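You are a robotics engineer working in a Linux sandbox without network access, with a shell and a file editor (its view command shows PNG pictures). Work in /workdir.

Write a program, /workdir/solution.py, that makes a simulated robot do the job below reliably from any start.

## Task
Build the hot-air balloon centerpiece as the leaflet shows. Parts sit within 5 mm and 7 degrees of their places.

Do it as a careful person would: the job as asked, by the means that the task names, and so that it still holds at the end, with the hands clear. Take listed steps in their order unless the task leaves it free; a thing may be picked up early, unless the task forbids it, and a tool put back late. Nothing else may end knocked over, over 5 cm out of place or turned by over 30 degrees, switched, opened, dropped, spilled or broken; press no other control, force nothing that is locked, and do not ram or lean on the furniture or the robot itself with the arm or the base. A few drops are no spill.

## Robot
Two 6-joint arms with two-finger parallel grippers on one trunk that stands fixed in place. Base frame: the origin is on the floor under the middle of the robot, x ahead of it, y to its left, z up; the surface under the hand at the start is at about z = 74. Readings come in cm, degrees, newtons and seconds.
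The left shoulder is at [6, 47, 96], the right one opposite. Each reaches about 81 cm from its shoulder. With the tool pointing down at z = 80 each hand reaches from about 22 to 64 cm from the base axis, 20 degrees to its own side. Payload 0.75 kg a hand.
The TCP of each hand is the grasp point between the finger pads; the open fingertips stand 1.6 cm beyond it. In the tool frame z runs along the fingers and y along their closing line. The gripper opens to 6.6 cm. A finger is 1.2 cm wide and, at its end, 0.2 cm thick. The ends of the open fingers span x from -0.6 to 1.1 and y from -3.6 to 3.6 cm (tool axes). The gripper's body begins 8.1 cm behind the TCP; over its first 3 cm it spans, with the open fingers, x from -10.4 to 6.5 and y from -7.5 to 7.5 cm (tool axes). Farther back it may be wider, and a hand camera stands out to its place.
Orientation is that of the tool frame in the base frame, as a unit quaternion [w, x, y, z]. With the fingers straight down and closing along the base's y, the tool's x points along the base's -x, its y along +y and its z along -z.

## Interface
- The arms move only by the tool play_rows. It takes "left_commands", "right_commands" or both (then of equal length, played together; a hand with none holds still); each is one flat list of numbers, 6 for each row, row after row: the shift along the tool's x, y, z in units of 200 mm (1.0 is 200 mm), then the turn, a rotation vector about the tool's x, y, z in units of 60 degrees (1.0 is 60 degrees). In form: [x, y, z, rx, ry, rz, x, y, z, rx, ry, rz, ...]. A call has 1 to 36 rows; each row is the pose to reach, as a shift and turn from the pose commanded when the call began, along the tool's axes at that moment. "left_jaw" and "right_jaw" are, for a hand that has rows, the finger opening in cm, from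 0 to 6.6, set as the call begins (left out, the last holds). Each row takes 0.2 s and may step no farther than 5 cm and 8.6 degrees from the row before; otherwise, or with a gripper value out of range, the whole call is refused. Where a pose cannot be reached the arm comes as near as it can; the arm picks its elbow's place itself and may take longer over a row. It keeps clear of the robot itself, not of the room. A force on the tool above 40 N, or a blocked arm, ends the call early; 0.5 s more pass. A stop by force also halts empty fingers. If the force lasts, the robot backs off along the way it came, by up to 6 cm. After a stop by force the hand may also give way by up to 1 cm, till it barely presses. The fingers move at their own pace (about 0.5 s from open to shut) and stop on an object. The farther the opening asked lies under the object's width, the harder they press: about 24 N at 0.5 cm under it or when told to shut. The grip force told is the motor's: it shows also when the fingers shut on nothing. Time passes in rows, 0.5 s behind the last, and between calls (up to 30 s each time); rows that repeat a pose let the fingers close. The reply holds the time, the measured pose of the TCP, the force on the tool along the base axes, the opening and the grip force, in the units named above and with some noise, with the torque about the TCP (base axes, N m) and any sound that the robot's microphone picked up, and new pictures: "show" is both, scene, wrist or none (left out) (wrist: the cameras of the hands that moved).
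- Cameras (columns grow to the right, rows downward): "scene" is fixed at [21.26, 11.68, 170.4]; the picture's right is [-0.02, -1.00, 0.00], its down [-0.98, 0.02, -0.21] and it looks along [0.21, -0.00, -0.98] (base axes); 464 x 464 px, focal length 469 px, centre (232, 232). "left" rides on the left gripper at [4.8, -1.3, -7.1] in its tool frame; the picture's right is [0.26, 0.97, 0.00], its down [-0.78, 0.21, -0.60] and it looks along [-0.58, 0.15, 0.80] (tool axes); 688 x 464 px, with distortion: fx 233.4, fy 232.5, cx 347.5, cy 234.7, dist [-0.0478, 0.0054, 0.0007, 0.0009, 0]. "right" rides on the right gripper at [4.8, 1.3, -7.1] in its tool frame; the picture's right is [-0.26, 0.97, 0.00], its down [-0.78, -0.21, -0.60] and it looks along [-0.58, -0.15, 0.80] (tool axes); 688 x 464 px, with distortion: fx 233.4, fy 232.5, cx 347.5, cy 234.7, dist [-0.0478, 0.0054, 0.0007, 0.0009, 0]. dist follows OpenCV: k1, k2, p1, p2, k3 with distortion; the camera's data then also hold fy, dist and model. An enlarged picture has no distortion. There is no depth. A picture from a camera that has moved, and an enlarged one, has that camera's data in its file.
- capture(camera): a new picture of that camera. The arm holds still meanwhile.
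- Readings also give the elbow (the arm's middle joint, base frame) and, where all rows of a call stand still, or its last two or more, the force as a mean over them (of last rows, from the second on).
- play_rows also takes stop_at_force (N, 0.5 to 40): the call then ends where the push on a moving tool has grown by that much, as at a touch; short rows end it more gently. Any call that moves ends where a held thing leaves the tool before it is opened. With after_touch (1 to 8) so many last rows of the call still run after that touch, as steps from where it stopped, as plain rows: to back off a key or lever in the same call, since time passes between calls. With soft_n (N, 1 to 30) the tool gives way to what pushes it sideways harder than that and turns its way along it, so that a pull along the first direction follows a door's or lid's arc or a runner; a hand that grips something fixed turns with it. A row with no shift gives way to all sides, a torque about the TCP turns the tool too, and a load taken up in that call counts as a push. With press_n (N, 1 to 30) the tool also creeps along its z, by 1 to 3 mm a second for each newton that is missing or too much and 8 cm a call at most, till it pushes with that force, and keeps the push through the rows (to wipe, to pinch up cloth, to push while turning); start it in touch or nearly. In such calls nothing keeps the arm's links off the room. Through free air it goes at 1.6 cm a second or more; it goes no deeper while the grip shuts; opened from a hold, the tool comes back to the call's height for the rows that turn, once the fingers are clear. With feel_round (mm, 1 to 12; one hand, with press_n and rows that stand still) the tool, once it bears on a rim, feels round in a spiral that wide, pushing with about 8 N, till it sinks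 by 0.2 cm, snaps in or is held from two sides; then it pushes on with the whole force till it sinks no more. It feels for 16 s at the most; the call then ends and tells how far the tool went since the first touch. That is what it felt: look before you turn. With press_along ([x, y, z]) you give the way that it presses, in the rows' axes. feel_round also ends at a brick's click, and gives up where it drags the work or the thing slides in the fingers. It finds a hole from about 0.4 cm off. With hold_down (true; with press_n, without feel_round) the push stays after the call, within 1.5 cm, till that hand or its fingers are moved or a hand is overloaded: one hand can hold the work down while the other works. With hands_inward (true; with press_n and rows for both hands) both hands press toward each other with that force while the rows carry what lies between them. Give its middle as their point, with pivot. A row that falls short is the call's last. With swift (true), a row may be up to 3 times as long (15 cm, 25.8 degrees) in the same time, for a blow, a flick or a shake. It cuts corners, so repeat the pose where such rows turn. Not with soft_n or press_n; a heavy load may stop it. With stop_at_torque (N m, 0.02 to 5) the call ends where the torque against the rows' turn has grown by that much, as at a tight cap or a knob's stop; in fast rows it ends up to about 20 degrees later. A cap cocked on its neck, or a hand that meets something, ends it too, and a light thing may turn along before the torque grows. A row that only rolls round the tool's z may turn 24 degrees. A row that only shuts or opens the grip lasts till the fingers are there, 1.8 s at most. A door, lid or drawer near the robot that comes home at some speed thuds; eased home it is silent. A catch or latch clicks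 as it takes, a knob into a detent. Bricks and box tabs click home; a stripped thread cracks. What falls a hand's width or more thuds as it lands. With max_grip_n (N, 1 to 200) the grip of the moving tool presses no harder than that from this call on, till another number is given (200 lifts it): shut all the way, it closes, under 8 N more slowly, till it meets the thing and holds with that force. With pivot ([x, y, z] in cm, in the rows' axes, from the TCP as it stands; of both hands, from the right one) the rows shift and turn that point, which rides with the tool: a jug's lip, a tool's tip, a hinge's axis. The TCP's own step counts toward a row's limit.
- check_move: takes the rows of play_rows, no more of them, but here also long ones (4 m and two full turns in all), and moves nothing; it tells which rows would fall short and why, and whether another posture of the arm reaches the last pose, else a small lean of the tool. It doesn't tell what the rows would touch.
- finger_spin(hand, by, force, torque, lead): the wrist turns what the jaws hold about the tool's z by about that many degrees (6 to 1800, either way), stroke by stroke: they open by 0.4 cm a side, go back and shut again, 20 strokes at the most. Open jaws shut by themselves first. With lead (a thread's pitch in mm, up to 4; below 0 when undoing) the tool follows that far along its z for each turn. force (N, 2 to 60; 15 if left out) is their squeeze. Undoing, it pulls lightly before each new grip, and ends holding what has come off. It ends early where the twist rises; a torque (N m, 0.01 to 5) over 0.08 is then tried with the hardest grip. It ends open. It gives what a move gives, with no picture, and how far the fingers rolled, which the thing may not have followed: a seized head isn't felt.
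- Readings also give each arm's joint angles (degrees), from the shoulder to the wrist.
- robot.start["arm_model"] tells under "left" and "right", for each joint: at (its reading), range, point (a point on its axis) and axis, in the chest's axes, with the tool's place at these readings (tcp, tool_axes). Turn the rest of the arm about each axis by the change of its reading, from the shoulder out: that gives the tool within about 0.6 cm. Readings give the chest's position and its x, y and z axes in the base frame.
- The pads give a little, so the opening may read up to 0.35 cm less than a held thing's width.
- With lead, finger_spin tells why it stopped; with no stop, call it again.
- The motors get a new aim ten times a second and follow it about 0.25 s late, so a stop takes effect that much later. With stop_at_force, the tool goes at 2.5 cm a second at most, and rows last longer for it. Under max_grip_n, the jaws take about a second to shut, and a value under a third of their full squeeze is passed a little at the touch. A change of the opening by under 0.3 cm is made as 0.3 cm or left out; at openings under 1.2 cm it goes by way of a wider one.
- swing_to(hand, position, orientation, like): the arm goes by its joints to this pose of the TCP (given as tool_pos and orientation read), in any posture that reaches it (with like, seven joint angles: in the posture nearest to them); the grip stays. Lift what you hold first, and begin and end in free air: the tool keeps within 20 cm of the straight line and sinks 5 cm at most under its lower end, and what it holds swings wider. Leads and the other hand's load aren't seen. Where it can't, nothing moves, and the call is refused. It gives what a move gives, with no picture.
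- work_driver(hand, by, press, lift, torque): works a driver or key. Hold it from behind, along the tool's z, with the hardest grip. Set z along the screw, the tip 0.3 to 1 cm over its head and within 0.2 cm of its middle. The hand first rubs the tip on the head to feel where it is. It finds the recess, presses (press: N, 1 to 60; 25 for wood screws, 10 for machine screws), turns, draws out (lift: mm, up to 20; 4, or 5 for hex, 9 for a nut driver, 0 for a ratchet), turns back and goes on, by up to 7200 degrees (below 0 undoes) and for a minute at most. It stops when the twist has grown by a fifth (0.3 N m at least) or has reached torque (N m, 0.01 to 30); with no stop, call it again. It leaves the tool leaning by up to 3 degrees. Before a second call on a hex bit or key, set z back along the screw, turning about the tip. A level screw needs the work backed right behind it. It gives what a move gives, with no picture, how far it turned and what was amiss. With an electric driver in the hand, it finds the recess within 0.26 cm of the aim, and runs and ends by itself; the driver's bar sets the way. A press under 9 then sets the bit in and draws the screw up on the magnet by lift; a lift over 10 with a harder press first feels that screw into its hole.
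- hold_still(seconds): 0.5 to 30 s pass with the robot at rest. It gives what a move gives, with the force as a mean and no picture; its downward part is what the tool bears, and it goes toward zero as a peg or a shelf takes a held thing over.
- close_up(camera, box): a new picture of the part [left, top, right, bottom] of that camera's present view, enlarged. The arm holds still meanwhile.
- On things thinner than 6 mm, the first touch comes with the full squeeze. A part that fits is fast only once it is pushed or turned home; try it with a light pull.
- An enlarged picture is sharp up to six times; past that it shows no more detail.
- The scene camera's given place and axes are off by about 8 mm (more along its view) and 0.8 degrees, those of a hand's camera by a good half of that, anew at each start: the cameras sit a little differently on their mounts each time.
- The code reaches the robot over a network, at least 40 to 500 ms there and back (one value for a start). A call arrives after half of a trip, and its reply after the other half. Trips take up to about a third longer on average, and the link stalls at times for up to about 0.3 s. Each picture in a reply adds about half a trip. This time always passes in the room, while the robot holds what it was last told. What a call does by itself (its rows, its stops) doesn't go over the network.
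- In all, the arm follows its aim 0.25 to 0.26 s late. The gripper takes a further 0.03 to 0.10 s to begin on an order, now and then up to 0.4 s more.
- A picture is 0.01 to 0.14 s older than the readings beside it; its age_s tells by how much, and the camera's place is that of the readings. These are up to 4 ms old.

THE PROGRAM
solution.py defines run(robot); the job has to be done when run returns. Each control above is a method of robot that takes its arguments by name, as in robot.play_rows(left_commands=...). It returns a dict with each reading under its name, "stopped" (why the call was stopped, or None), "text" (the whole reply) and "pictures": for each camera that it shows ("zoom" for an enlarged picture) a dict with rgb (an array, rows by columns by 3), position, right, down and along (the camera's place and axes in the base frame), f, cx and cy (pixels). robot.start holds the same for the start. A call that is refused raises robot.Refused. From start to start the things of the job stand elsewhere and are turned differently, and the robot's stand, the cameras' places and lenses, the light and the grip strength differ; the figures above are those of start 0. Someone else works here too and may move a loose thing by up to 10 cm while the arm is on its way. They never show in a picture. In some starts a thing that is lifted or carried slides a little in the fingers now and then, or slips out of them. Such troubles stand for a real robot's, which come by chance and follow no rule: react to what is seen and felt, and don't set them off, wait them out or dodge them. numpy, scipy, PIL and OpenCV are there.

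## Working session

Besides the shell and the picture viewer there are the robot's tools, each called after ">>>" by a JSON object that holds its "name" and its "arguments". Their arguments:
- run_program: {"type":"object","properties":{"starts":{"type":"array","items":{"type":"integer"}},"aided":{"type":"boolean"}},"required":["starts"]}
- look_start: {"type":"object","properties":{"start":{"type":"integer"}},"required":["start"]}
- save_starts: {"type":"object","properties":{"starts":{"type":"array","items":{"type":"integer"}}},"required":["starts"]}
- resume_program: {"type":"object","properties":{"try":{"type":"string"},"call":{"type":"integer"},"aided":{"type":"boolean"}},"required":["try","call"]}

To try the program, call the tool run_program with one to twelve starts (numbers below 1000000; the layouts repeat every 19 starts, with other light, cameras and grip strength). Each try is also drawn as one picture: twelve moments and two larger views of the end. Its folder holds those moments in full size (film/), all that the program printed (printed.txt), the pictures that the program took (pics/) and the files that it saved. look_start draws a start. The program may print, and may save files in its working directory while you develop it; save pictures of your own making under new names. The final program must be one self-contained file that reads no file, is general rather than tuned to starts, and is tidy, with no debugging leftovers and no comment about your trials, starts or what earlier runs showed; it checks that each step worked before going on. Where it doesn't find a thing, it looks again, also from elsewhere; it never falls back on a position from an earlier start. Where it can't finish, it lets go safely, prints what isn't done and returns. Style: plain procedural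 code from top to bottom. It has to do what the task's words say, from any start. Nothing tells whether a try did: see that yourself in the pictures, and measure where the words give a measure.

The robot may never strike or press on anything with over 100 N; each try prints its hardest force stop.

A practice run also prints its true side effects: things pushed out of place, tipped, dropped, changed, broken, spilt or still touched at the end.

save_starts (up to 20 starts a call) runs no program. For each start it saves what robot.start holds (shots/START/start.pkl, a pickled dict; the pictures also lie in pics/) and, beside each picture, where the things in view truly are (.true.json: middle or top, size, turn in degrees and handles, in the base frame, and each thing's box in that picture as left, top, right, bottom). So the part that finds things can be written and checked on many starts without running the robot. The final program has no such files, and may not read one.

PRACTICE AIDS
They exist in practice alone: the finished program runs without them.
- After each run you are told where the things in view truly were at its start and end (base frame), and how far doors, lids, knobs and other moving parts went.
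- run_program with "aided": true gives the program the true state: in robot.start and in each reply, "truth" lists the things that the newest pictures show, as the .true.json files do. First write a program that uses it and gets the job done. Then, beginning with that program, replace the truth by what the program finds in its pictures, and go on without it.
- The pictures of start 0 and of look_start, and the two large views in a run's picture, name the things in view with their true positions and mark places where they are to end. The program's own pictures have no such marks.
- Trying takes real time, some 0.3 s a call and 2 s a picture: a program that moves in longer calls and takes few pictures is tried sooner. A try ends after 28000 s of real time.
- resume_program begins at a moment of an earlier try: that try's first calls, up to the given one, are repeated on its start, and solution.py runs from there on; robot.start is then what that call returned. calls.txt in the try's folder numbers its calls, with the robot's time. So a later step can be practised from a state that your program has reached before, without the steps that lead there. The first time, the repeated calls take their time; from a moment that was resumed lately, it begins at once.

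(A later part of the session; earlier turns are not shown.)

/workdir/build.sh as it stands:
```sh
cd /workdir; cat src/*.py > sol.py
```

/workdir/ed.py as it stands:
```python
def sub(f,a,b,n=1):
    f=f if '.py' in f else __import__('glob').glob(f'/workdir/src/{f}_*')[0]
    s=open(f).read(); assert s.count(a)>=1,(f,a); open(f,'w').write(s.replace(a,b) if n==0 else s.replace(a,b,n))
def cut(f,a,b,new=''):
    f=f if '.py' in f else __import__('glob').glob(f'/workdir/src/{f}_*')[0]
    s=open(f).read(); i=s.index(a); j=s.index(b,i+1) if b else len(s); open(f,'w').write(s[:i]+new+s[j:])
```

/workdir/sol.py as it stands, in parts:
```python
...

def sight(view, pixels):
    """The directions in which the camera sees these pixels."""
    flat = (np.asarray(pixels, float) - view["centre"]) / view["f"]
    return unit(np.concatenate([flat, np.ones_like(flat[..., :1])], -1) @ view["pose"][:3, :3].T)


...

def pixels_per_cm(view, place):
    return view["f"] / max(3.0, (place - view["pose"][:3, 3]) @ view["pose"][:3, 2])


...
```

```bash
cd /workdir; python3 - <<'E'
from ed import *
cut('40','def sight(view','def pixels_per_cm')
E
sh build.sh
python3 - <<'E'
import ast,re
s=open('/workdir/sol.py').read()
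t=ast.parse(s)
defs=set()
for n in t.body:
    if isinstance(n,(ast.FunctionDef,ast.ClassDef)): defs.add(n.name)
    elif isinstance(n,ast.Assign):
        for tg in n.targets:
            for x in ast.walk(tg):
                if isinstance(x,ast.Name): defs.add(x.id)
    elif isinstance(n,(ast.Import,ast.ImportFrom)):
        for a in n.names: defs.add((a.asname or a.name).split('.')[0])
used={x.id for x in ast.walk(t) if isinstance(x,ast.Name) and isinstance(x.ctx,ast.Load)}
print('unused',defs-used)
import builtins
for f in t.body:
    if isinstance(f,ast.FunctionDef):
        st={x.id for x in ast.walk(f) if isinstance(x,ast.Name) and isinstance(x.ctx,ast.Store)}|{a.arg for x in ast.walk(f) if isinstance(x,(ast.FunctionDef,ast.Lambda)) for a in x.args.args+x.args.kwonlyargs+([x.args.vararg] if x.args.vararg else [])+([x.args.kwarg] if x.args.kwarg else [])}|{x.name for x in ast.walk(f) if isinstance(x,(ast.FunctionDef,ast.ExceptHandler)) and x.name and x is not f}
        ld={x.id for x in ast.walk(f) if isinstance(x,ast.Name) and isinstance(x.ctx,ast.Load)}
        if ld-st-defs-set(dir(builtins)): print('undefined',f.name,ld-st-defs-set(dir(builtins)))
        if st-ld-{'_'}: print('unused local',f.name,st-ld-{'_'})
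print(max(map(len,s.split('\n'))), s.count('\n'))
E
sed -n 1,700p sol.py
```

```text
unused {'run'}
120 1960
from itertools import islice, product

import cv2
import numpy as np
from scipy.spatial.distance import cdist
from scipy.spatial.transform import Rotation

TABLE = 74.0
UP = np.array([0.0, 0.0, 1.0])
SIDES = ("left", "right")


# ---------------------------------------------------------------- poses

def rotation(vector):
    """The rotation matrix of a rotation vector in degrees."""
    return cv2.Rodrigues(np.radians(np.array(vector, float)))[0]


def pose(place=(0, 0, 0), turn=(0, 0, 0)):
    T = np.eye(4)
    T[:3, :3] = rotation(turn)
    T[:3, 3] = place
    return T


def inv(T):
    return np.linalg.inv(T)


def apply(T, points):
    return np.asarray(points, float) @ T[:3, :3].T + T[:3, 3]


def nudged(T, step):
    """T shifted by step[:3] and turned about its own origin by step[3:], in base axes."""
    N = T.copy()
    N[:3, 3] += step[:3]
    if len(step) > 3:
        N[:3, :3] = rotation(step[3:6]) @ T[:3, :3]
    return N


def step_to(A, B):
    """The step for which nudged(A, step) is B."""
    R = B[:3, :3] @ A[:3, :3].T
    axis = np.array([R[2, 1] - R[1, 2], R[0, 2] - R[2, 0], R[1, 0] - R[0, 1]]) / 2
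    sine, cosine = norm(axis), (np.trace(R) - 1) / 2
    if sine < 1e-6 and cosine < 0:
        turn = cv2.Rodrigues(R)[0].ravel()
    else:
        turn = axis * np.arctan2(sine, cosine) / max(sine, 1e-12)
    return np.r_[B[:3, 3] - A[:3, 3], np.degrees(turn)]


def norm(v):
    return np.linalg.norm(v, axis=-1)


def unit(v):
    return v / (norm(v)[..., None] + 1e-12)


def wrap(angle, period=360.0):
    return (angle + period / 2) % period - period / 2


def yaw_of(T):
    return np.degrees(np.arctan2(T[1, 0] - T[0, 1], T[0, 0] + T[1, 1]))


def tilt_of(T):
    return np.degrees(np.arccos(np.clip(T[2, 2], -1, 1)))


def levelled(T):
    return pose(T[:3, 3], (0, 0, yaw_of(T)))


def turned(T, angle):
    return nudged(T, (0, 0, 0, 0, 0, angle))


def lifted(T, height):
    return nudged(T, height * UP)


def slopes(function, x, steps):
    """The value of a function at x and its Jacobian by forward differences."""
    value = function(x)
    columns = [(function(x + h * e) - value) / h for h, e in zip(steps, np.eye(len(x)))]
    return value, np.array(columns).T


# ---------------------------------------------------------------- arm geometry

JOINTS = [0, 1, 3, 4, 5, 6]
WRIST_TO_TOOL = np.array([[0.0, 0, 1], [0, 1, 0], [-1, 0, 0]])


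def about(axis, angle):
    c, s = np.cos(angle), np.sin(angle)
    if axis == "x":
        return np.array([[1, 0, 0], [0, c, -s], [0, s, c]])
    if axis == "y":
        return np.array([[c, 0, s], [0, 1, 0], [-s, 0, c]])
    return np.array([[c, -s, 0], [s, c, 0], [0, 0, 1]])


def make_arm(start, side):
    model = start["arm_model"][side]
    shoulder, elbow, wrist = (np.array(model["point"][i]) for i in (1, 3, 5))
    mirror = model["axis"][0][2]
    at = np.array(model["at"])[JOINTS]
    outward = about("z", np.radians(mirror * at[0]))[:, 0]
    upper = elbow - shoulder
    return {
        "side": side,
        "shoulder": shoulder + start["chest position"],
        "links": (norm(upper), norm(wrist - elbow), norm(np.array(model["tcp"]) - wrist)),
        "bend": np.arctan2(upper @ outward, upper[2]) - np.radians(at[1]),
        "signs": np.array([mirror, 1, 1, mirror, 1, mirror]),
        "limits": np.array(model["range"])[JOINTS],
        "errors": np.zeros(15),
        "sag": np.zeros(6),
        "band": np.array([0.27, 0.7, 0.4, 0.15, 0.15, 0.3]),
        "doubt": np.tile(np.diag([0.3, 0.02]), (6, 1, 1)),
        "load": None,
        "ahead": [],
    }


def forward(arm, q):
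    """The pose of the TCP that the motors report at the joint angles q."""
    a = np.radians(q * arm["signs"])
    upper, fore, hand = arm["links"]
    R = about("z", a[0])
    place = arm["shoulder"] + R @ about("y", a[1] + arm["bend"])[:, 2] * upper
    R = R @ about("y", a[1] + a[2] - np.pi / 2)
    place = place + R[:, 0] * fore
    R = R @ about("x", a[3]) @ about("y", a[4]) @ about("x", a[5])
    T = np.eye(4)
    T[:3, :3] = R @ WRIST_TO_TOOL
    T[:3, 3] = place + R[:, 0] * hand
    return T


def backward(arm, T):
    """The joint angles for a reported pose; out of reach, the arm is stretched toward it."""
    upper, fore, hand = arm["links"]
    wrist = T[:3, 3] - hand * T[:3, 2] - arm["shoulder"]
    span = np.clip(norm(wrist), 5.0, upper + fore - 0.07)
    slope = np.arctan2(norm(wrist[:2]), wrist[2])
    first = slope - np.arccos(min(1, (upper ** 2 + span ** 2 - fore ** 2) / (2 * upper * span)))
    second = slope + np.arccos(min(1, (fore ** 2 + span ** 2 - upper ** 2) / (2 * fore * span)))
    waist = np.arctan2(wrist[1], wrist[0])
    M = (about("z", waist) @ about("y", second - np.pi / 2)).T @ T[:3, :3] @ WRIST_TO_TOOL.T
    a = [waist, first - arm["bend"], second - first + arm["bend"], np.arctan2(M[1, 0], -M[2, 0]),
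         np.arccos(np.clip(M[0, 0], -1, 1)), np.arctan2(M[0, 1], M[0, 2])]
    return np.degrees(a) * arm["signs"]


def true_tool(arm, q, errors=None):
    """Where the TCP truly is. The errors are six joint offsets, a base shift and the camera's mount."""
    errors = arm["errors"] if errors is None else errors
    return nudged(forward(arm, q + errors[:6]), errors[6:9])


def camera_on_tool(arm, errors=None):
    errors = arm["errors"] if errors is None else errors
    return pose(errors[9:12], errors[12:15]) @ arm["camera"]


def tool(arm):
    return true_tool(arm, arm["q"])


def joints_for(arm, T):
    return backward(arm, nudged(T, -arm["errors"][6:9])) - arm["errors"][:6]


def ease(arm, q):
    """How many degrees a posture keeps from the joint limits and from a stretched elbow or wrist."""
    low, high = arm["limits"].T
    return min((q - low).min() - 2, (high - q).min() - 2, q[2] - 24, q[4] - 8, 130 - abs(q[3]))


# ---------------------------------------------------------------- moving against the joints' friction

def take_readings(arm, reply):
    """Refines the coarsely rounded joint angles with the finely read place of the TCP."""
    q = np.array(reply[arm["side"] + "_joint angles"])[JOINTS]
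    place, J = slopes(lambda x: forward(arm, x)[:3, 3], q, [0.01] * 6)
    miss = reply[arm["side"] + "_tool_pos"] - place
    arm["q"] = q + J.T @ np.linalg.solve(J @ J.T + 0.02 * np.eye(3), miss)
    arm["gap"] = reply[arm["side"] + "_finger_gap"]


def note_reply(job, reply):
    job["reply"] = reply
    for arm in job["arms"].values():
        take_readings(arm, reply)


def start_afresh(job, arm):
    """Commands the pose that the arm is in, after rows that it could not follow."""
    side = arm["side"]
    place, turn, angles = (job["reply"][side + key] for key in ("_tool_pos", "_orientation", "_joint angles"))
    arm["command"] = pose(place, Rotation.from_quat(np.roll(turn, -1)).as_rotvec(degrees=True))
    arm["doubt"][:, 0, 0] += 0.3
    if not job["reply"]["stopped"]:
        try:
            note_reply(job, job["robot"].swing_to(hand=side, position=place, orientation=turn, like=angles))
        except job["robot"].Refused:
            pass


def play(job, arm, aims, **options):
    """Plays joint aims as rows, in as many calls as it takes. Tells why it was stopped, if it was."""
    side, poses = arm["side"], []
    last = backward(arm, arm["command"])
    for aim in np.clip(aims, arm["limits"][:, 0] + (1, 1, 19, 1, 1, 1), arm["limits"][:, 1] - 1):
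        step = step_to(forward(arm, last), forward(arm, aim))
        count = int(max(norm(step[:3]) / 3.6, norm(step[3:]) / 7.0)) + 1
        poses += [forward(arm, last + (aim - last) * (k + 1) / count) for k in range(count)]
        last = aim
    while poses:
        rows, origin = [], inv(arm["command"])
        while poses and len(rows) < 36 and (not rows or norm(rows[-1][3:]) < 2.5):
            arm["command"] = poses.pop(0)
            rows.append(step_to(np.eye(4), origin @ arm["command"]) / [20, 20, 20, 60, 60, 60])
        options[side + "_commands"] = np.ravel(rows).tolist()
        reply = job["robot"].play_rows(**options)
        options.pop(side + "_jaw", None)
        note_reply(job, reply)
        if reply["stopped"] or "out of reach" in reply["text"]:
            start_afresh(job, arm)
            return reply["stopped"] or "out of reach"
    return None


def learn_friction(arm, aim, way, travel):
    """Updates each joint's sag and dead band from where it came to rest."""
    for j in range(6):
        P = arm["doubt"][j] + np.diag([2e-3, 2e-5]) * (1 + abs(travel[j]))
        miss = arm["q"][j] - (aim[j] + arm["sag"][j] - way[j] * arm["band"][j])
        if travel[j] * way[j] > 0.08 or miss * way[j] < 0:
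            H = np.array([1.0, -way[j]])
            gain = P @ H / (H @ P @ H + 0.012 + 0.002 * abs(travel[j]))
            arm["sag"][j] += gain[0] * miss
            arm["band"][j] = np.clip(arm["band"][j] + gain[1] * miss, 0.05, 1.3)
            P = P - np.outer(gain, H @ P)
        arm["doubt"][j] = P


def follow(job, arm, path, free=True, **options):
    """Goes through joint angles, leading each joint by its dead band, and ends slack inside it."""
    before = arm["q"]
    reached, way, aims = before, np.zeros(6), []
    for q in path:
        moving = np.abs(q - reached) > 0.02
        way = np.where(moving, np.sign(q - reached), way)
        reached = np.where(moving, q, reached)
        aims.append(q - arm["sag"] + way * arm["band"])
    aim = aims[-1]
    stopped = play(job, arm, aims + [aim, aim, path[-1] - arm["sag"]], **options)
    if free and not stopped:
        learn_friction(arm, aim, way, (arm["q"] - before) * (np.sign(path[-1] - before) == way))
    return stopped


# ---------------------------------------------------------------- keeping clear
# The arms are covered with balls (x, y, z, radius). A thing is covered with upright blocks
# (middle, half sizes, corner radius) in its own frame.

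FINGER_BALLS = np.array([(0.3 + way * x, y, z, r) for way in (1, -1) for x, y, z, r in [
    (0.28, 0.15, 1.3, 0.28), (0.45, 0.33, 0.7, 0.38), (0.65, 0.55, -0.1, 0.52), (0.85, 0.85, -1.2, 0.75),
    (1.15, 1.25, -2.7, 1.05), (1.55, 1.7, -4.8, 1.45), (1.5, 1.8, -7.0, 1.6)]])
BODY_BALLS = np.array([(x, y, -9.8, 2.1) for x in (-1.3, 1.3) for y in (-6, -3, 0, 3, 6)] + [
    (4.9, -1.2, -8.0, 1.7), (4.9, 1.2, -8.0, 1.7), (-4.5, 0, -11, 2.9), (-8, -1.2, -11, 2.9), (-8, 1.2, -11, 2.9),
    (-6, 0, -14.5, 3.0), (-10, 0, -13.5, 3.3), (0, 0, -13.5, 4.0), (0, 0, -17, 4.0), (0, 0, -20.5, 4.0)])


def hand_balls(gap):
    finger = FINGER_BALLS + (0, gap / 2, 0, 0)
    return np.vstack([finger, finger * (1, -1, 1, 1), BODY_BALLS])


def surface(blocks):
    """Points all over some blocks."""
    a = np.arange(12) * np.pi / 6 + np.pi / 4
    return np.array([(*(block[:2] + np.sign(way) * (block[3:5] - block[6]) + way * block[6]), z)
                     for block in blocks for way in np.c_[np.cos(a), np.sin(a)]
                     for z in block[2] + block[5] * np.linspace(-1, 1, int(block[5]) + 2)])


def outline(thing, T=None):
    return apply(thing["pose"] if T is None else T, thing["surface"])


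def moved_balls(T, balls):
    return np.c_[apply(T, balls[:, :3]), balls[:, 3]]


def arm_balls(arm, q, gap, load=None):
    T, a = true_tool(arm, q), np.radians(q * arm["signs"])
    wrist = apply(T, (0, 0, -arm["links"][2]))
    elbow = arm["shoulder"] + about("z", a[0]) @ about("y", a[1] + arm["bend"])[:, 2] * arm["links"][0]
    links = np.vstack([np.linspace(wrist, elbow, 7)[1:], np.linspace(elbow, arm["shoulder"], 5)[1:-1]])
    own = hand_balls(gap) if load is None else np.vstack([hand_balls(gap), load])
    return np.vstack([moved_balls(T, own), np.c_[links, [4.5, 3.5, 3.5, 4.5, 6, 6, 5.5, 5.5, 5.5]]])


def distances(things, points):
    """How far points lie from the nearest of these things; below zero is inside."""
    least = np.full(points.shape[:-1], 99.0)
    for thing in things:
        blocks = thing["blocks"]
        out = np.abs(apply(inv(thing["pose"]), points)[..., None, :] - blocks[:, :3]) - blocks[:, 3:6]
        flat = out[..., :2] + blocks[:, 6:]
        out = np.stack([norm(np.maximum(flat, 0)) + np.minimum(flat.max(-1), 0) - blocks[:, 6], out[..., 2]], -1)
        least = np.minimum(least, (norm(np.maximum(out, 0)) + np.minimum(out.max(-1), 0)).min(-1))
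    return least


def known(job):
    return [thing for thing in job["things"].values() if thing["pose"] is not None]


def standing(job, *but):
    """The things that no hand holds."""
    skip = [arm["load"] for arm in job["arms"].values()] + list(but)
    return [thing for thing in known(job) if not any(thing is other for other in skip)]


def other_arm(job, arm):
    return job["arms"][SIDES[arm["side"] == SIDES[0]]]


def load_balls(arm):
    return np.insert(outline(arm["load"], arm["grip"]), 3, 0.2, axis=1) if arm["load"] else None


def claimed_balls(arm):
    """The balls of an arm where it is, and in the postures that it is about to take."""
    return np.vstack([arm_balls(arm, q, arm["gap"]) for q in [arm["q"]] + arm["ahead"]])


def room(job, arm, postures, gap=None, but=(), laden=True):
    """For each posture, how far the arm and its load keep from everything else."""
    load = load_balls(arm) if laden else None
    balls = np.array([arm_balls(arm, q, arm["gap"] if gap is None else gap, load) for q in postures])
    least = (distances(standing(job, *but) + job["room"], balls[..., :3]) - balls[..., 3]).min(1)
    other = other_arm(job, arm)
    theirs = np.vstack([claimed_balls(other), arm_balls(other, other["q"], other["gap"], load_balls(other))])
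    apart = (cdist(balls[..., :3].reshape(-1, 3), theirs[:, :3]) - theirs[:, 3]).min(1).reshape(len(balls), -1)
    return np.minimum(least, (apart - balls[..., 3]).min(1) - 1.5)


def in_sight(eye, points, balls, things):
    """Which of the points the eye sees past these balls and things."""
    rays, length = unit(points - eye), norm(points - eye)
    balls = balls[norm(balls[:, :3] - eye) > balls[:, 3] + 0.3]
    along = np.clip(rays @ (balls[:, :3] - eye).T, 0, length[:, None] - 0.3)
    free = (norm(eye + rays[:, None] * along[..., None] - balls[:, :3]) > balls[:, 3]).all(1)
    back = np.minimum(np.cumsum(np.linspace(0.3, 0.8, 36)), length[:, None])
    return free & (distances(things, points[:, None] - rays[:, None] * back[..., None]) > -0.03).all(1)


def all_balls(job):
    return np.vstack([arm_balls(arm, arm["q"], arm["gap"]) for arm in job["arms"].values()])


def in_steps(corners, size):
    """A way through joint space in steps of at most this many degrees, easing in and out of each leg."""
    path = []
    for a, b in zip(corners, corners[1:]):
        count = int(np.abs((b - a) * (1, 1, 1, 0.6, 0.6, 0.4)).max() / size * 1.3) + 1
        along = np.arange(1, count + 1) / count
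        path += [a + (b - a) * s for s in along - np.sin(2 * np.pi * along) / (8 * np.pi)]
    return path


def raised(arm, q, height):
    """A posture higher up. If the wrist cannot keep the tool's turn there, it stays as it is."""
    higher = joints_for(arm, lifted(true_tool(arm, q), height))
    return higher if ease(arm, higher) >= min(0, ease(arm, q) - 0.1) else np.r_[higher[:3], q[3:]]


def travel(job, arm, goal, **options):
    """Goes to a posture by the simplest way that keeps clear. Tells whether it got there."""
    start, gap = arm["q"], max(arm["gap"], options.get(arm["side"] + "_jaw", 0))
    ends = room(job, arm, [start, goal], gap)
    heights = (0, 3, 6, 10, 15, 21)
    far = norm((forward(arm, goal) - forward(arm, start))[:2, 3]) > 4
    lowest = [arm_balls(arm, q, gap, load_balls(arm))[:, 2].min() for q in (start, goal)]
    rise, fall = (far * max(0, TABLE + 5.5 - height) for height in lowest)
    ways = sorted(((up, down, back) for up in heights for down in heights for back in (0, 10, 20)),
                  key=lambda way: way[0] + way[1] + 1.5 * way[2])
    best = (-9.0, None)
    for up, down, back in ways:
        corners = [start, raised(arm, start, rise + up), raised(arm, goal, fall + down), goal]
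        if back:
            T = true_tool(arm, (corners[1] + corners[2]) / 2)
            corners.insert(2, joints_for(arm, nudged(T, back * unit((arm["shoulder"] - T[:3, 3]) * (1, 1, 0)))))
        if min(ease(arm, q) for q in corners[1:-1]) < min(0, ease(arm, start) - 0.1):
            continue
        corners = [start] + [b for a, b in zip(corners, corners[1:-1]) if np.abs(b - a).max() > 0.1] + [goal]
        path = in_steps(corners, 2.0)
        places = np.array([forward(arm, q)[:3, 3] for q in path])
        wanted = np.min([ends[0] + 0.3 * norm(places - forward(arm, start)[:3, 3]) - 0.2, 2.0 + 0 * places[:, 0],
                         ends[1] + 0.3 * norm(places - places[-1]) - 0.2], 0)
        best = max(best, ((room(job, arm, path, gap) - wanted).min(), corners), key=lambda each: each[0])
        if best[0] >= 0:
            break
    if best[0] < -0.7:
        return False
    return not follow(job, arm, in_steps(best[1], 2.5 if arm["load"] else 4.0), **options)


def bearing(arm, place):
    return np.degrees(np.arctan2(place[1] - arm["shoulder"][1], place[0] - arm["shoulder"][0]))


def pointing(place, heading, slant=0.0, roll=0.0):
    """A frame whose z points down, slanted toward a heading, and whose x points away from that heading."""
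    T = pose(place)
    T[:3, :3] = about("z", np.radians(heading)) @ about("y", np.radians(180 - slant)) @ about("z", np.radians(roll))
    return T


def aim_camera(job, arm, points, heading, slant, distance, roll=0.0, but=()):
    """Brings a hand's camera to where it sees some points well, as near the asked viewpoint as can be."""
    middle, camera = (points.min(0) + points.max(0)) / 2, camera_on_tool(arm)
    options = product((0, 15, -15, 30, -30, 50, -50, 75, -75), (0, 10, -10, 22, 36), (1, 1.25, 1.6),
                      (0, 30, -30, 60, -60, 90, -90, 180), (9, 20, 33))
    options = sorted((abs(turn) / 30 + abs(lean) / 12 + (far - 1) * 4 + abs(spin) / 60 + aside / 60,
                      turn, lean, far, spin, aside) for turn, lean, far, spin, aside in options)
    theirs, rated = claimed_balls(other_arm(job, arm)), []
    for cost, turn, lean, far, spin, aside in options:
        if len(rated) > 3 and cost > min(rated, key=lambda each: each[0])[0]:
            break
        T = pointing(middle, heading + turn, slant + lean, roll + spin) @ pose((0, 0, -distance * far), (0, aside, 0))
        T = T @ pose(-camera[:3, 3])
        q = joints_for(arm, T)
        if ease(arm, q) < 3 or room(job, arm, [q])[0] < 2.0:
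            continue
        local = apply(inv(T @ camera), points)
        framed = (np.abs(local[:, :2]) < local[:, 2:] * (1.2, 0.85)).all(1)
        balls = np.vstack([theirs, arm_balls(arm, q, arm["gap"])])
        seen = in_sight((T @ camera)[:3, 3], points, balls, standing(job, *but))
        rated.append((cost + 10 * (1 - np.mean(framed & seen)) + abs(q[3]) / 90 + abs(q[5]) / 180, q))
    return any(travel(job, arm, q) for _, q in sorted(rated, key=lambda each: each[0])[:4])

# ---------------------------------------------------------------- pictures

def camera_pose(picture):
    u, _, v = np.linalg.svd(np.array([picture["right"], picture["down"], picture["along"]], float).T)
    T = pose(picture["position"])
    T[:3, :3] = u @ v
    return T


def make_view(job, picture, arm):
    view = {"rgb": picture["rgb"].astype(np.float32) + 10, "f": picture["f"], "blurred": {}, "drift": np.zeros(6),
            "centre": np.array([picture["cx"], picture["cy"]]) - 0.5, "pose": camera_pose(picture)}
    if arm:
        view["q"] = arm["q"] = backward(arm, view["pose"] @ inv(arm["camera"]))
        view["pose"] = tool(arm) @ camera_on_tool(arm)
    else:
        view["pose"] = nudged(view["pose"], job["scene error"])
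    view["balls"] = all_balls(job)
    return view


def zoom(job, arm, points, margin=1.0):
    """An enlarged picture round some points, from a hand's camera or (arm None) the scene's."""
    name = arm["side"] if arm else "scene"
    lens = job["lenses"][name]
    camera = tool(arm) @ camera_on_tool(arm) if arm else camera_pose(lens)
    local = apply(inv(camera), np.reshape(points, (-1, 3)))
    depth = np.maximum(local[:, 2:], 2.0)
    flat = np.clip(local[:, :2] / depth, -1.6, 1.6)
    k1, k2 = lens.get("dist", (0, 0))[:2]
    square = (flat ** 2).sum(1, keepdims=True)
    pixels = flat * (1 + k1 * square + k2 * square ** 2) * lens["f"] + (lens["cx"], lens["cy"])
    pad = margin * lens["f"] / depth
    size = np.array(lens["rgb"].shape[1::-1])
    low, high = np.clip((pixels - pad).min(0), 0, size), np.clip((pixels + pad).max(0), 0, size)
    half = np.clip(((high - low) / size).max(), 1 / 6, 1) * size / 2
    middle = np.clip((low + high) / 2, half, size - half)
    box = [int(round(v)) for v in np.r_[middle - half, middle + half]]
    return make_view(job, job["robot"].close_up(camera=name, box=box)["pictures"]["zoom"], arm)


def project(view, points):
    local = (points - view["pose"][:3, 3]) @ view["pose"][:3, :3]
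    return local[..., :2] / np.maximum(local[..., 2:], 0.1) * view["f"] + view["centre"]


def pixels_per_cm(view, place):
    return view["f"] / max(3.0, (place - view["pose"][:3, 3]) @ view["pose"][:3, 2])


def blurred(view, sigma):
    key = round(sigma, 1)
    if key not in view["blurred"]:
        view["blurred"][key] = cv2.GaussianBlur(view["rgb"], (0, 0), key)
    return view["blurred"][key]


def sample(image, pixels):
    pixels = np.clip(pixels, -9999, 9999).astype(np.float32)
    return cv2.remap(image, pixels[..., 0], pixels[..., 1], cv2.INTER_LINEAR, borderMode=cv2.BORDER_REPLICATE)


def tint_of(logarithms):
    return logarithms[..., ::2] - logarithms[..., 1:2]


def in_picture(view, pixels):
    return ((pixels > 3) & (pixels < np.array(view["rgb"].shape[1::-1]) - 8)).all(-1)


# ---------------------------------------------------------------- edge models
# A model is a function of the eye's place in the thing's own frame. It gives a row for each point on
# an edge: its place, its tangent, the colour that fades across it (from the left of the tangent to
# its right, as seen), and how surely it shows.

LIGHT = np.array([1, 1, 1]) / 3
WOOD = np.array([1.3, -0.8, 0.0])
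YELLOW = np.array([0.5, 0.4, -0.9])
RED = np.array([0.9, -0.6, -0.3])
ANY = np.zeros(3)


def edge_rows(points, tangents, colour):
    return np.hstack([points, tangents, np.tile([*colour, 1], (len(points), 1))])


def only(edges, showing):
    return np.c_[edges[:, :9], edges[:, 9] * showing]


def line(a, b, colour, count):
    a, b = np.array(a, float), np.array(b, float)
    along = (np.arange(count)[:, None] + 0.5) / count
    return edge_rows(a + (b - a) * along, np.tile(unit(b - a), (count, 1)), colour)


def polygon(corners, colour, counts):
    return np.vstack([line(a, b, colour, n) for a, b, n in zip(corners, np.roll(corners, -1, 0), counts) if n])


def rectangle(centre, half, colour, counts, corner, way=1):
    x, y = half
    ends = [(corner - x, -y), (x - corner, -y), (x, corner - y), (x, y - corner),
            (x - corner, y), (corner - x, y), (-x, y - corner), (-x, corner - y)]
    edges = polygon(np.c_[ends, np.zeros(8)] + centre, colour, [counts[0], 0, counts[1], 0] * 2)
    edges[:, 3:6] *= way
    return edges


def ring(centre, radius, colour, count, way=1):
    a = (np.arange(count) + 0.5) * 2 * np.pi / count
    return edge_rows(np.array(centre) + radius * np.c_[np.cos(a), np.sin(a), 0 * a],
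                     way * np.c_[-np.sin(a), np.cos(a), 0 * a], colour)


def facing(eye, edges, flare=0.0):
    """How squarely the wall under or over some level edges faces the eye."""
    return (unit(np.cross(edges[:, 3:6], UP) - flare * UP) * unit(eye - edges[:, :3])).sum(1)


def top_rim(eye, edges):
    """The upper rim of a wall. From below, only its near side shows."""
    above = eye[2] > edges[0, 2]
    return edges if above else only(edges, facing(eye, edges) > 0)


def low_rim(eye, edges, flare=0.0):
    """The lower rim of a wall, as far as it stands out against what lies behind."""
    above = eye[2] > edges[0, 2]
    return only(edges, facing(eye, edges, flare) * (1 if above else -1) > 0.03)


def flanks(eye, heights, radii, colour):
    """The two sides of an upright round thing with these radii, as the eye sees them."""
    radii = radii + 0 * heights
    flare = np.gradient(radii, heights)
    cosine = (radii + flare * (eye[2] - heights)) / max(norm(eye[:2]), 1e-3)
    sides = []
    for way in (1, -1):
        a = np.arctan2(eye[1], eye[0]) + way * np.arccos(np.clip(cosine, -0.99, 0.99))
        outward = np.c_[np.cos(a), np.sin(a), 0 * a]
        side = edge_rows(outward * radii[:, None] + heights[:, None] * UP,
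                         way * unit(outward * flare[:, None] + UP), colour)
        sides.append(only(side, np.abs(cosine) < 0.9))
    return np.vstack(sides)


def plate(eye, edges, half):
    """The outline and the creases of an upright plate, cut to edges that lie in the plane y = 0."""
    side = 1 if eye[1] > 0 else -1
    turned_to = ((eye - edges[:, :3]) * np.cross(edges[:, 3:6], (0, -1, 0))).sum(1) > 0
    rim, crease = edges.copy(), only(edges, 0.3 * turned_to)
    rim[:, 1] = np.where(turned_to, -side, side) * half
    rim[:, 3:6] *= -side
    crease[:, 1], crease[:, 6:9] = side * half, ANY
    return np.vstack([rim, crease])


def placed(edges, T):
    return np.hstack([apply(T, edges[:, :3]), edges[:, 3:6] @ T[:3, :3].T, edges[:, 6:]])


def edges_in(view, thing, T):
    """The edges of a thing at a pose that are turned to a camera, in the thing's own frame."""
    edges = thing["model"](apply(inv(T), view["pose"][:3, 3]))
    return edges[edges[:, 9] > 0]


def edge_pixels(view, edges):
    pixels = project(view, edges[:, :3])
    along = unit(project(view, edges[:, :3] + 0.01 * edges[:, 3:6]) - pixels)
    return pixels, along, np.c_[-along[:, 1], along[:, 0]]


def fading(change, colours):
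    """How much of its colour each edge loses across it; an edge of ANY colour takes any change."""
    return np.where(colours.any(-1), (change * colours).sum(-1), norm(change) * 0.55)


def match_edges(view, edges, reach):
    """Seeks each edge within reach pixels. Gives how far off it lies, its normal and how clear it is."""
    pixels, along, normal = edge_pixels(view, edges)
    scale = max(1.0, reach / 8)
    offsets = np.arange(-reach - 2 * scale, reach + 2.01 * scale, scale / 2)
    across = pixels[:, None] + normal[:, None] * offsets[:, None]
    image = blurred(view, 0.6 * scale)
    profile = sum(sample(image, across + along[:, None] * aside * scale) for aside in (-1.5, 0, 1.5))
    profile /= profile.mean(1, keepdims=True)
    drop, offsets = fading(profile[:, :-4] - profile[:, 4:], edges[:, None, 6:9]), offsets[2:-2]
    peak = (drop[:, 1:-1] >= drop[:, :-2]) & (drop[:, 1:-1] > drop[:, 2:])
    merit = peak * np.clip(drop[:, 1:-1], 0, 0.35) * np.exp(-0.75 * (offsets[1:-1] / reach) ** 2)
    best, rows = merit.argmax(1) + 1, np.arange(len(edges))
    a, b, c = drop[rows, best - 1], drop[rows, best], drop[rows, best + 1]
    offset = offsets[best] + np.clip(0.5 * (a - c) / np.minimum(a - 2 * b + c, -1e-6), -1, 1) * scale / 2
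    return offset, normal, np.clip((b - 0.04) / 0.12, 0, 1) * (merit.max(1) > 0) * in_picture(view, pixels)


def square_grid(span, count):
    return np.array([(x, y, 0) for x in np.linspace(-span, span, count) for y in np.linspace(-span, span, count)])


def edge_merits(view, thing, T, shifts, blur, most=999):
    """How well the edges of a thing lie on a picture blurred by some cm, for each shift from T."""
    sigma = round(max(1.0, blur * pixels_per_cm(view, T[:3, 3])) * 2) / 2
    if ("slope", sigma) not in view["blurred"]:
        image = np.log(blurred(view, sigma))
        view["blurred"]["slope", sigma] = np.dstack([cv2.Sobel(image, -1, 1, 0), cv2.Sobel(image, -1, 0, 1)]) * sigma
    edges = edges_in(view, thing, T)
    edges = placed(edges[::1 + len(edges) // most], T)
    normal, pixels = edge_pixels(view, edges)[2], project(view, edges[None, :, :3] + shifts[:, None])
    seen = in_picture(view, pixels)
    index = np.rint(pixels * seen[..., None]).astype(int)
    slope = view["blurred"]["slope", sigma][index[..., 1], index[..., 0]]
    drop = fading(-slope[..., :3] * normal[:, :1] - slope[..., 3:] * normal[:, 1:], edges[:, 6:9])
    return (np.clip(drop, -0.5, 1) * seen) @ edges[:, 9] / edges[:, 9].sum()


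def search(view, thing, T, span, turns=(0,), count=25):
    """The pose, shifted and turned on the level from T, that lays a thing's edges best on a picture."""
    shifts = square_grid(span, count)
    merits = np.array([edge_merits(view, thing, turned(T, turn), shifts, 1.2 * span / (count - 1)) for turn in turns])
    turn, shift = np.unravel_index(merits.argmax(), merits.shape)
    return nudged(turned(T, turns[turn]), shifts[shift])


# ---------------------------------------------------------------- fitting things to pictures
# A body is a thing whose pose is known to within a spread: three shifts and three turns in the axes
# of some frame, and how far it is squashed along that frame's y. A view may drift by a spread, too.

def body(thing, spread, frame=None, squash=0.0):
    frame = pose(thing["pose"][:3, 3]) if frame is None else frame
    return {"thing": thing, "pose": thing["pose"], "frame": frame, "squash": squash,
            "spread": np.r_[spread, 0.04 * bool(squash)] + 1e-4}


def body_pose(each, x, squashed=False):
    T = each["frame"] @ pose(x[:3], x[3:6]) @ inv(each["frame"]) @ each["pose"]
    if squashed:
        across = T[:3, :3].T @ each["frame"][:3, 1]
        T[:3, :3] = T[:3, :3] @ (np.eye(3) + (x[6] - each["squash"]) * np.outer(across, across))
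    return T


def visible_edges(job, view, each):
    """The edges of a body that lie in a picture and that nothing hides."""
    edges = edges_in(view, each["thing"], each["pose"])
```

```bash
cd /workdir; cp sol.py solution.py; cp sol.py tmp/sol_v4.py; python3 -c "import solution; print('ok')"; md5sum solution.py
```

```text
ok
1d38c4cbe7ca29782ee822d4bcf7e90c  solution.py
```

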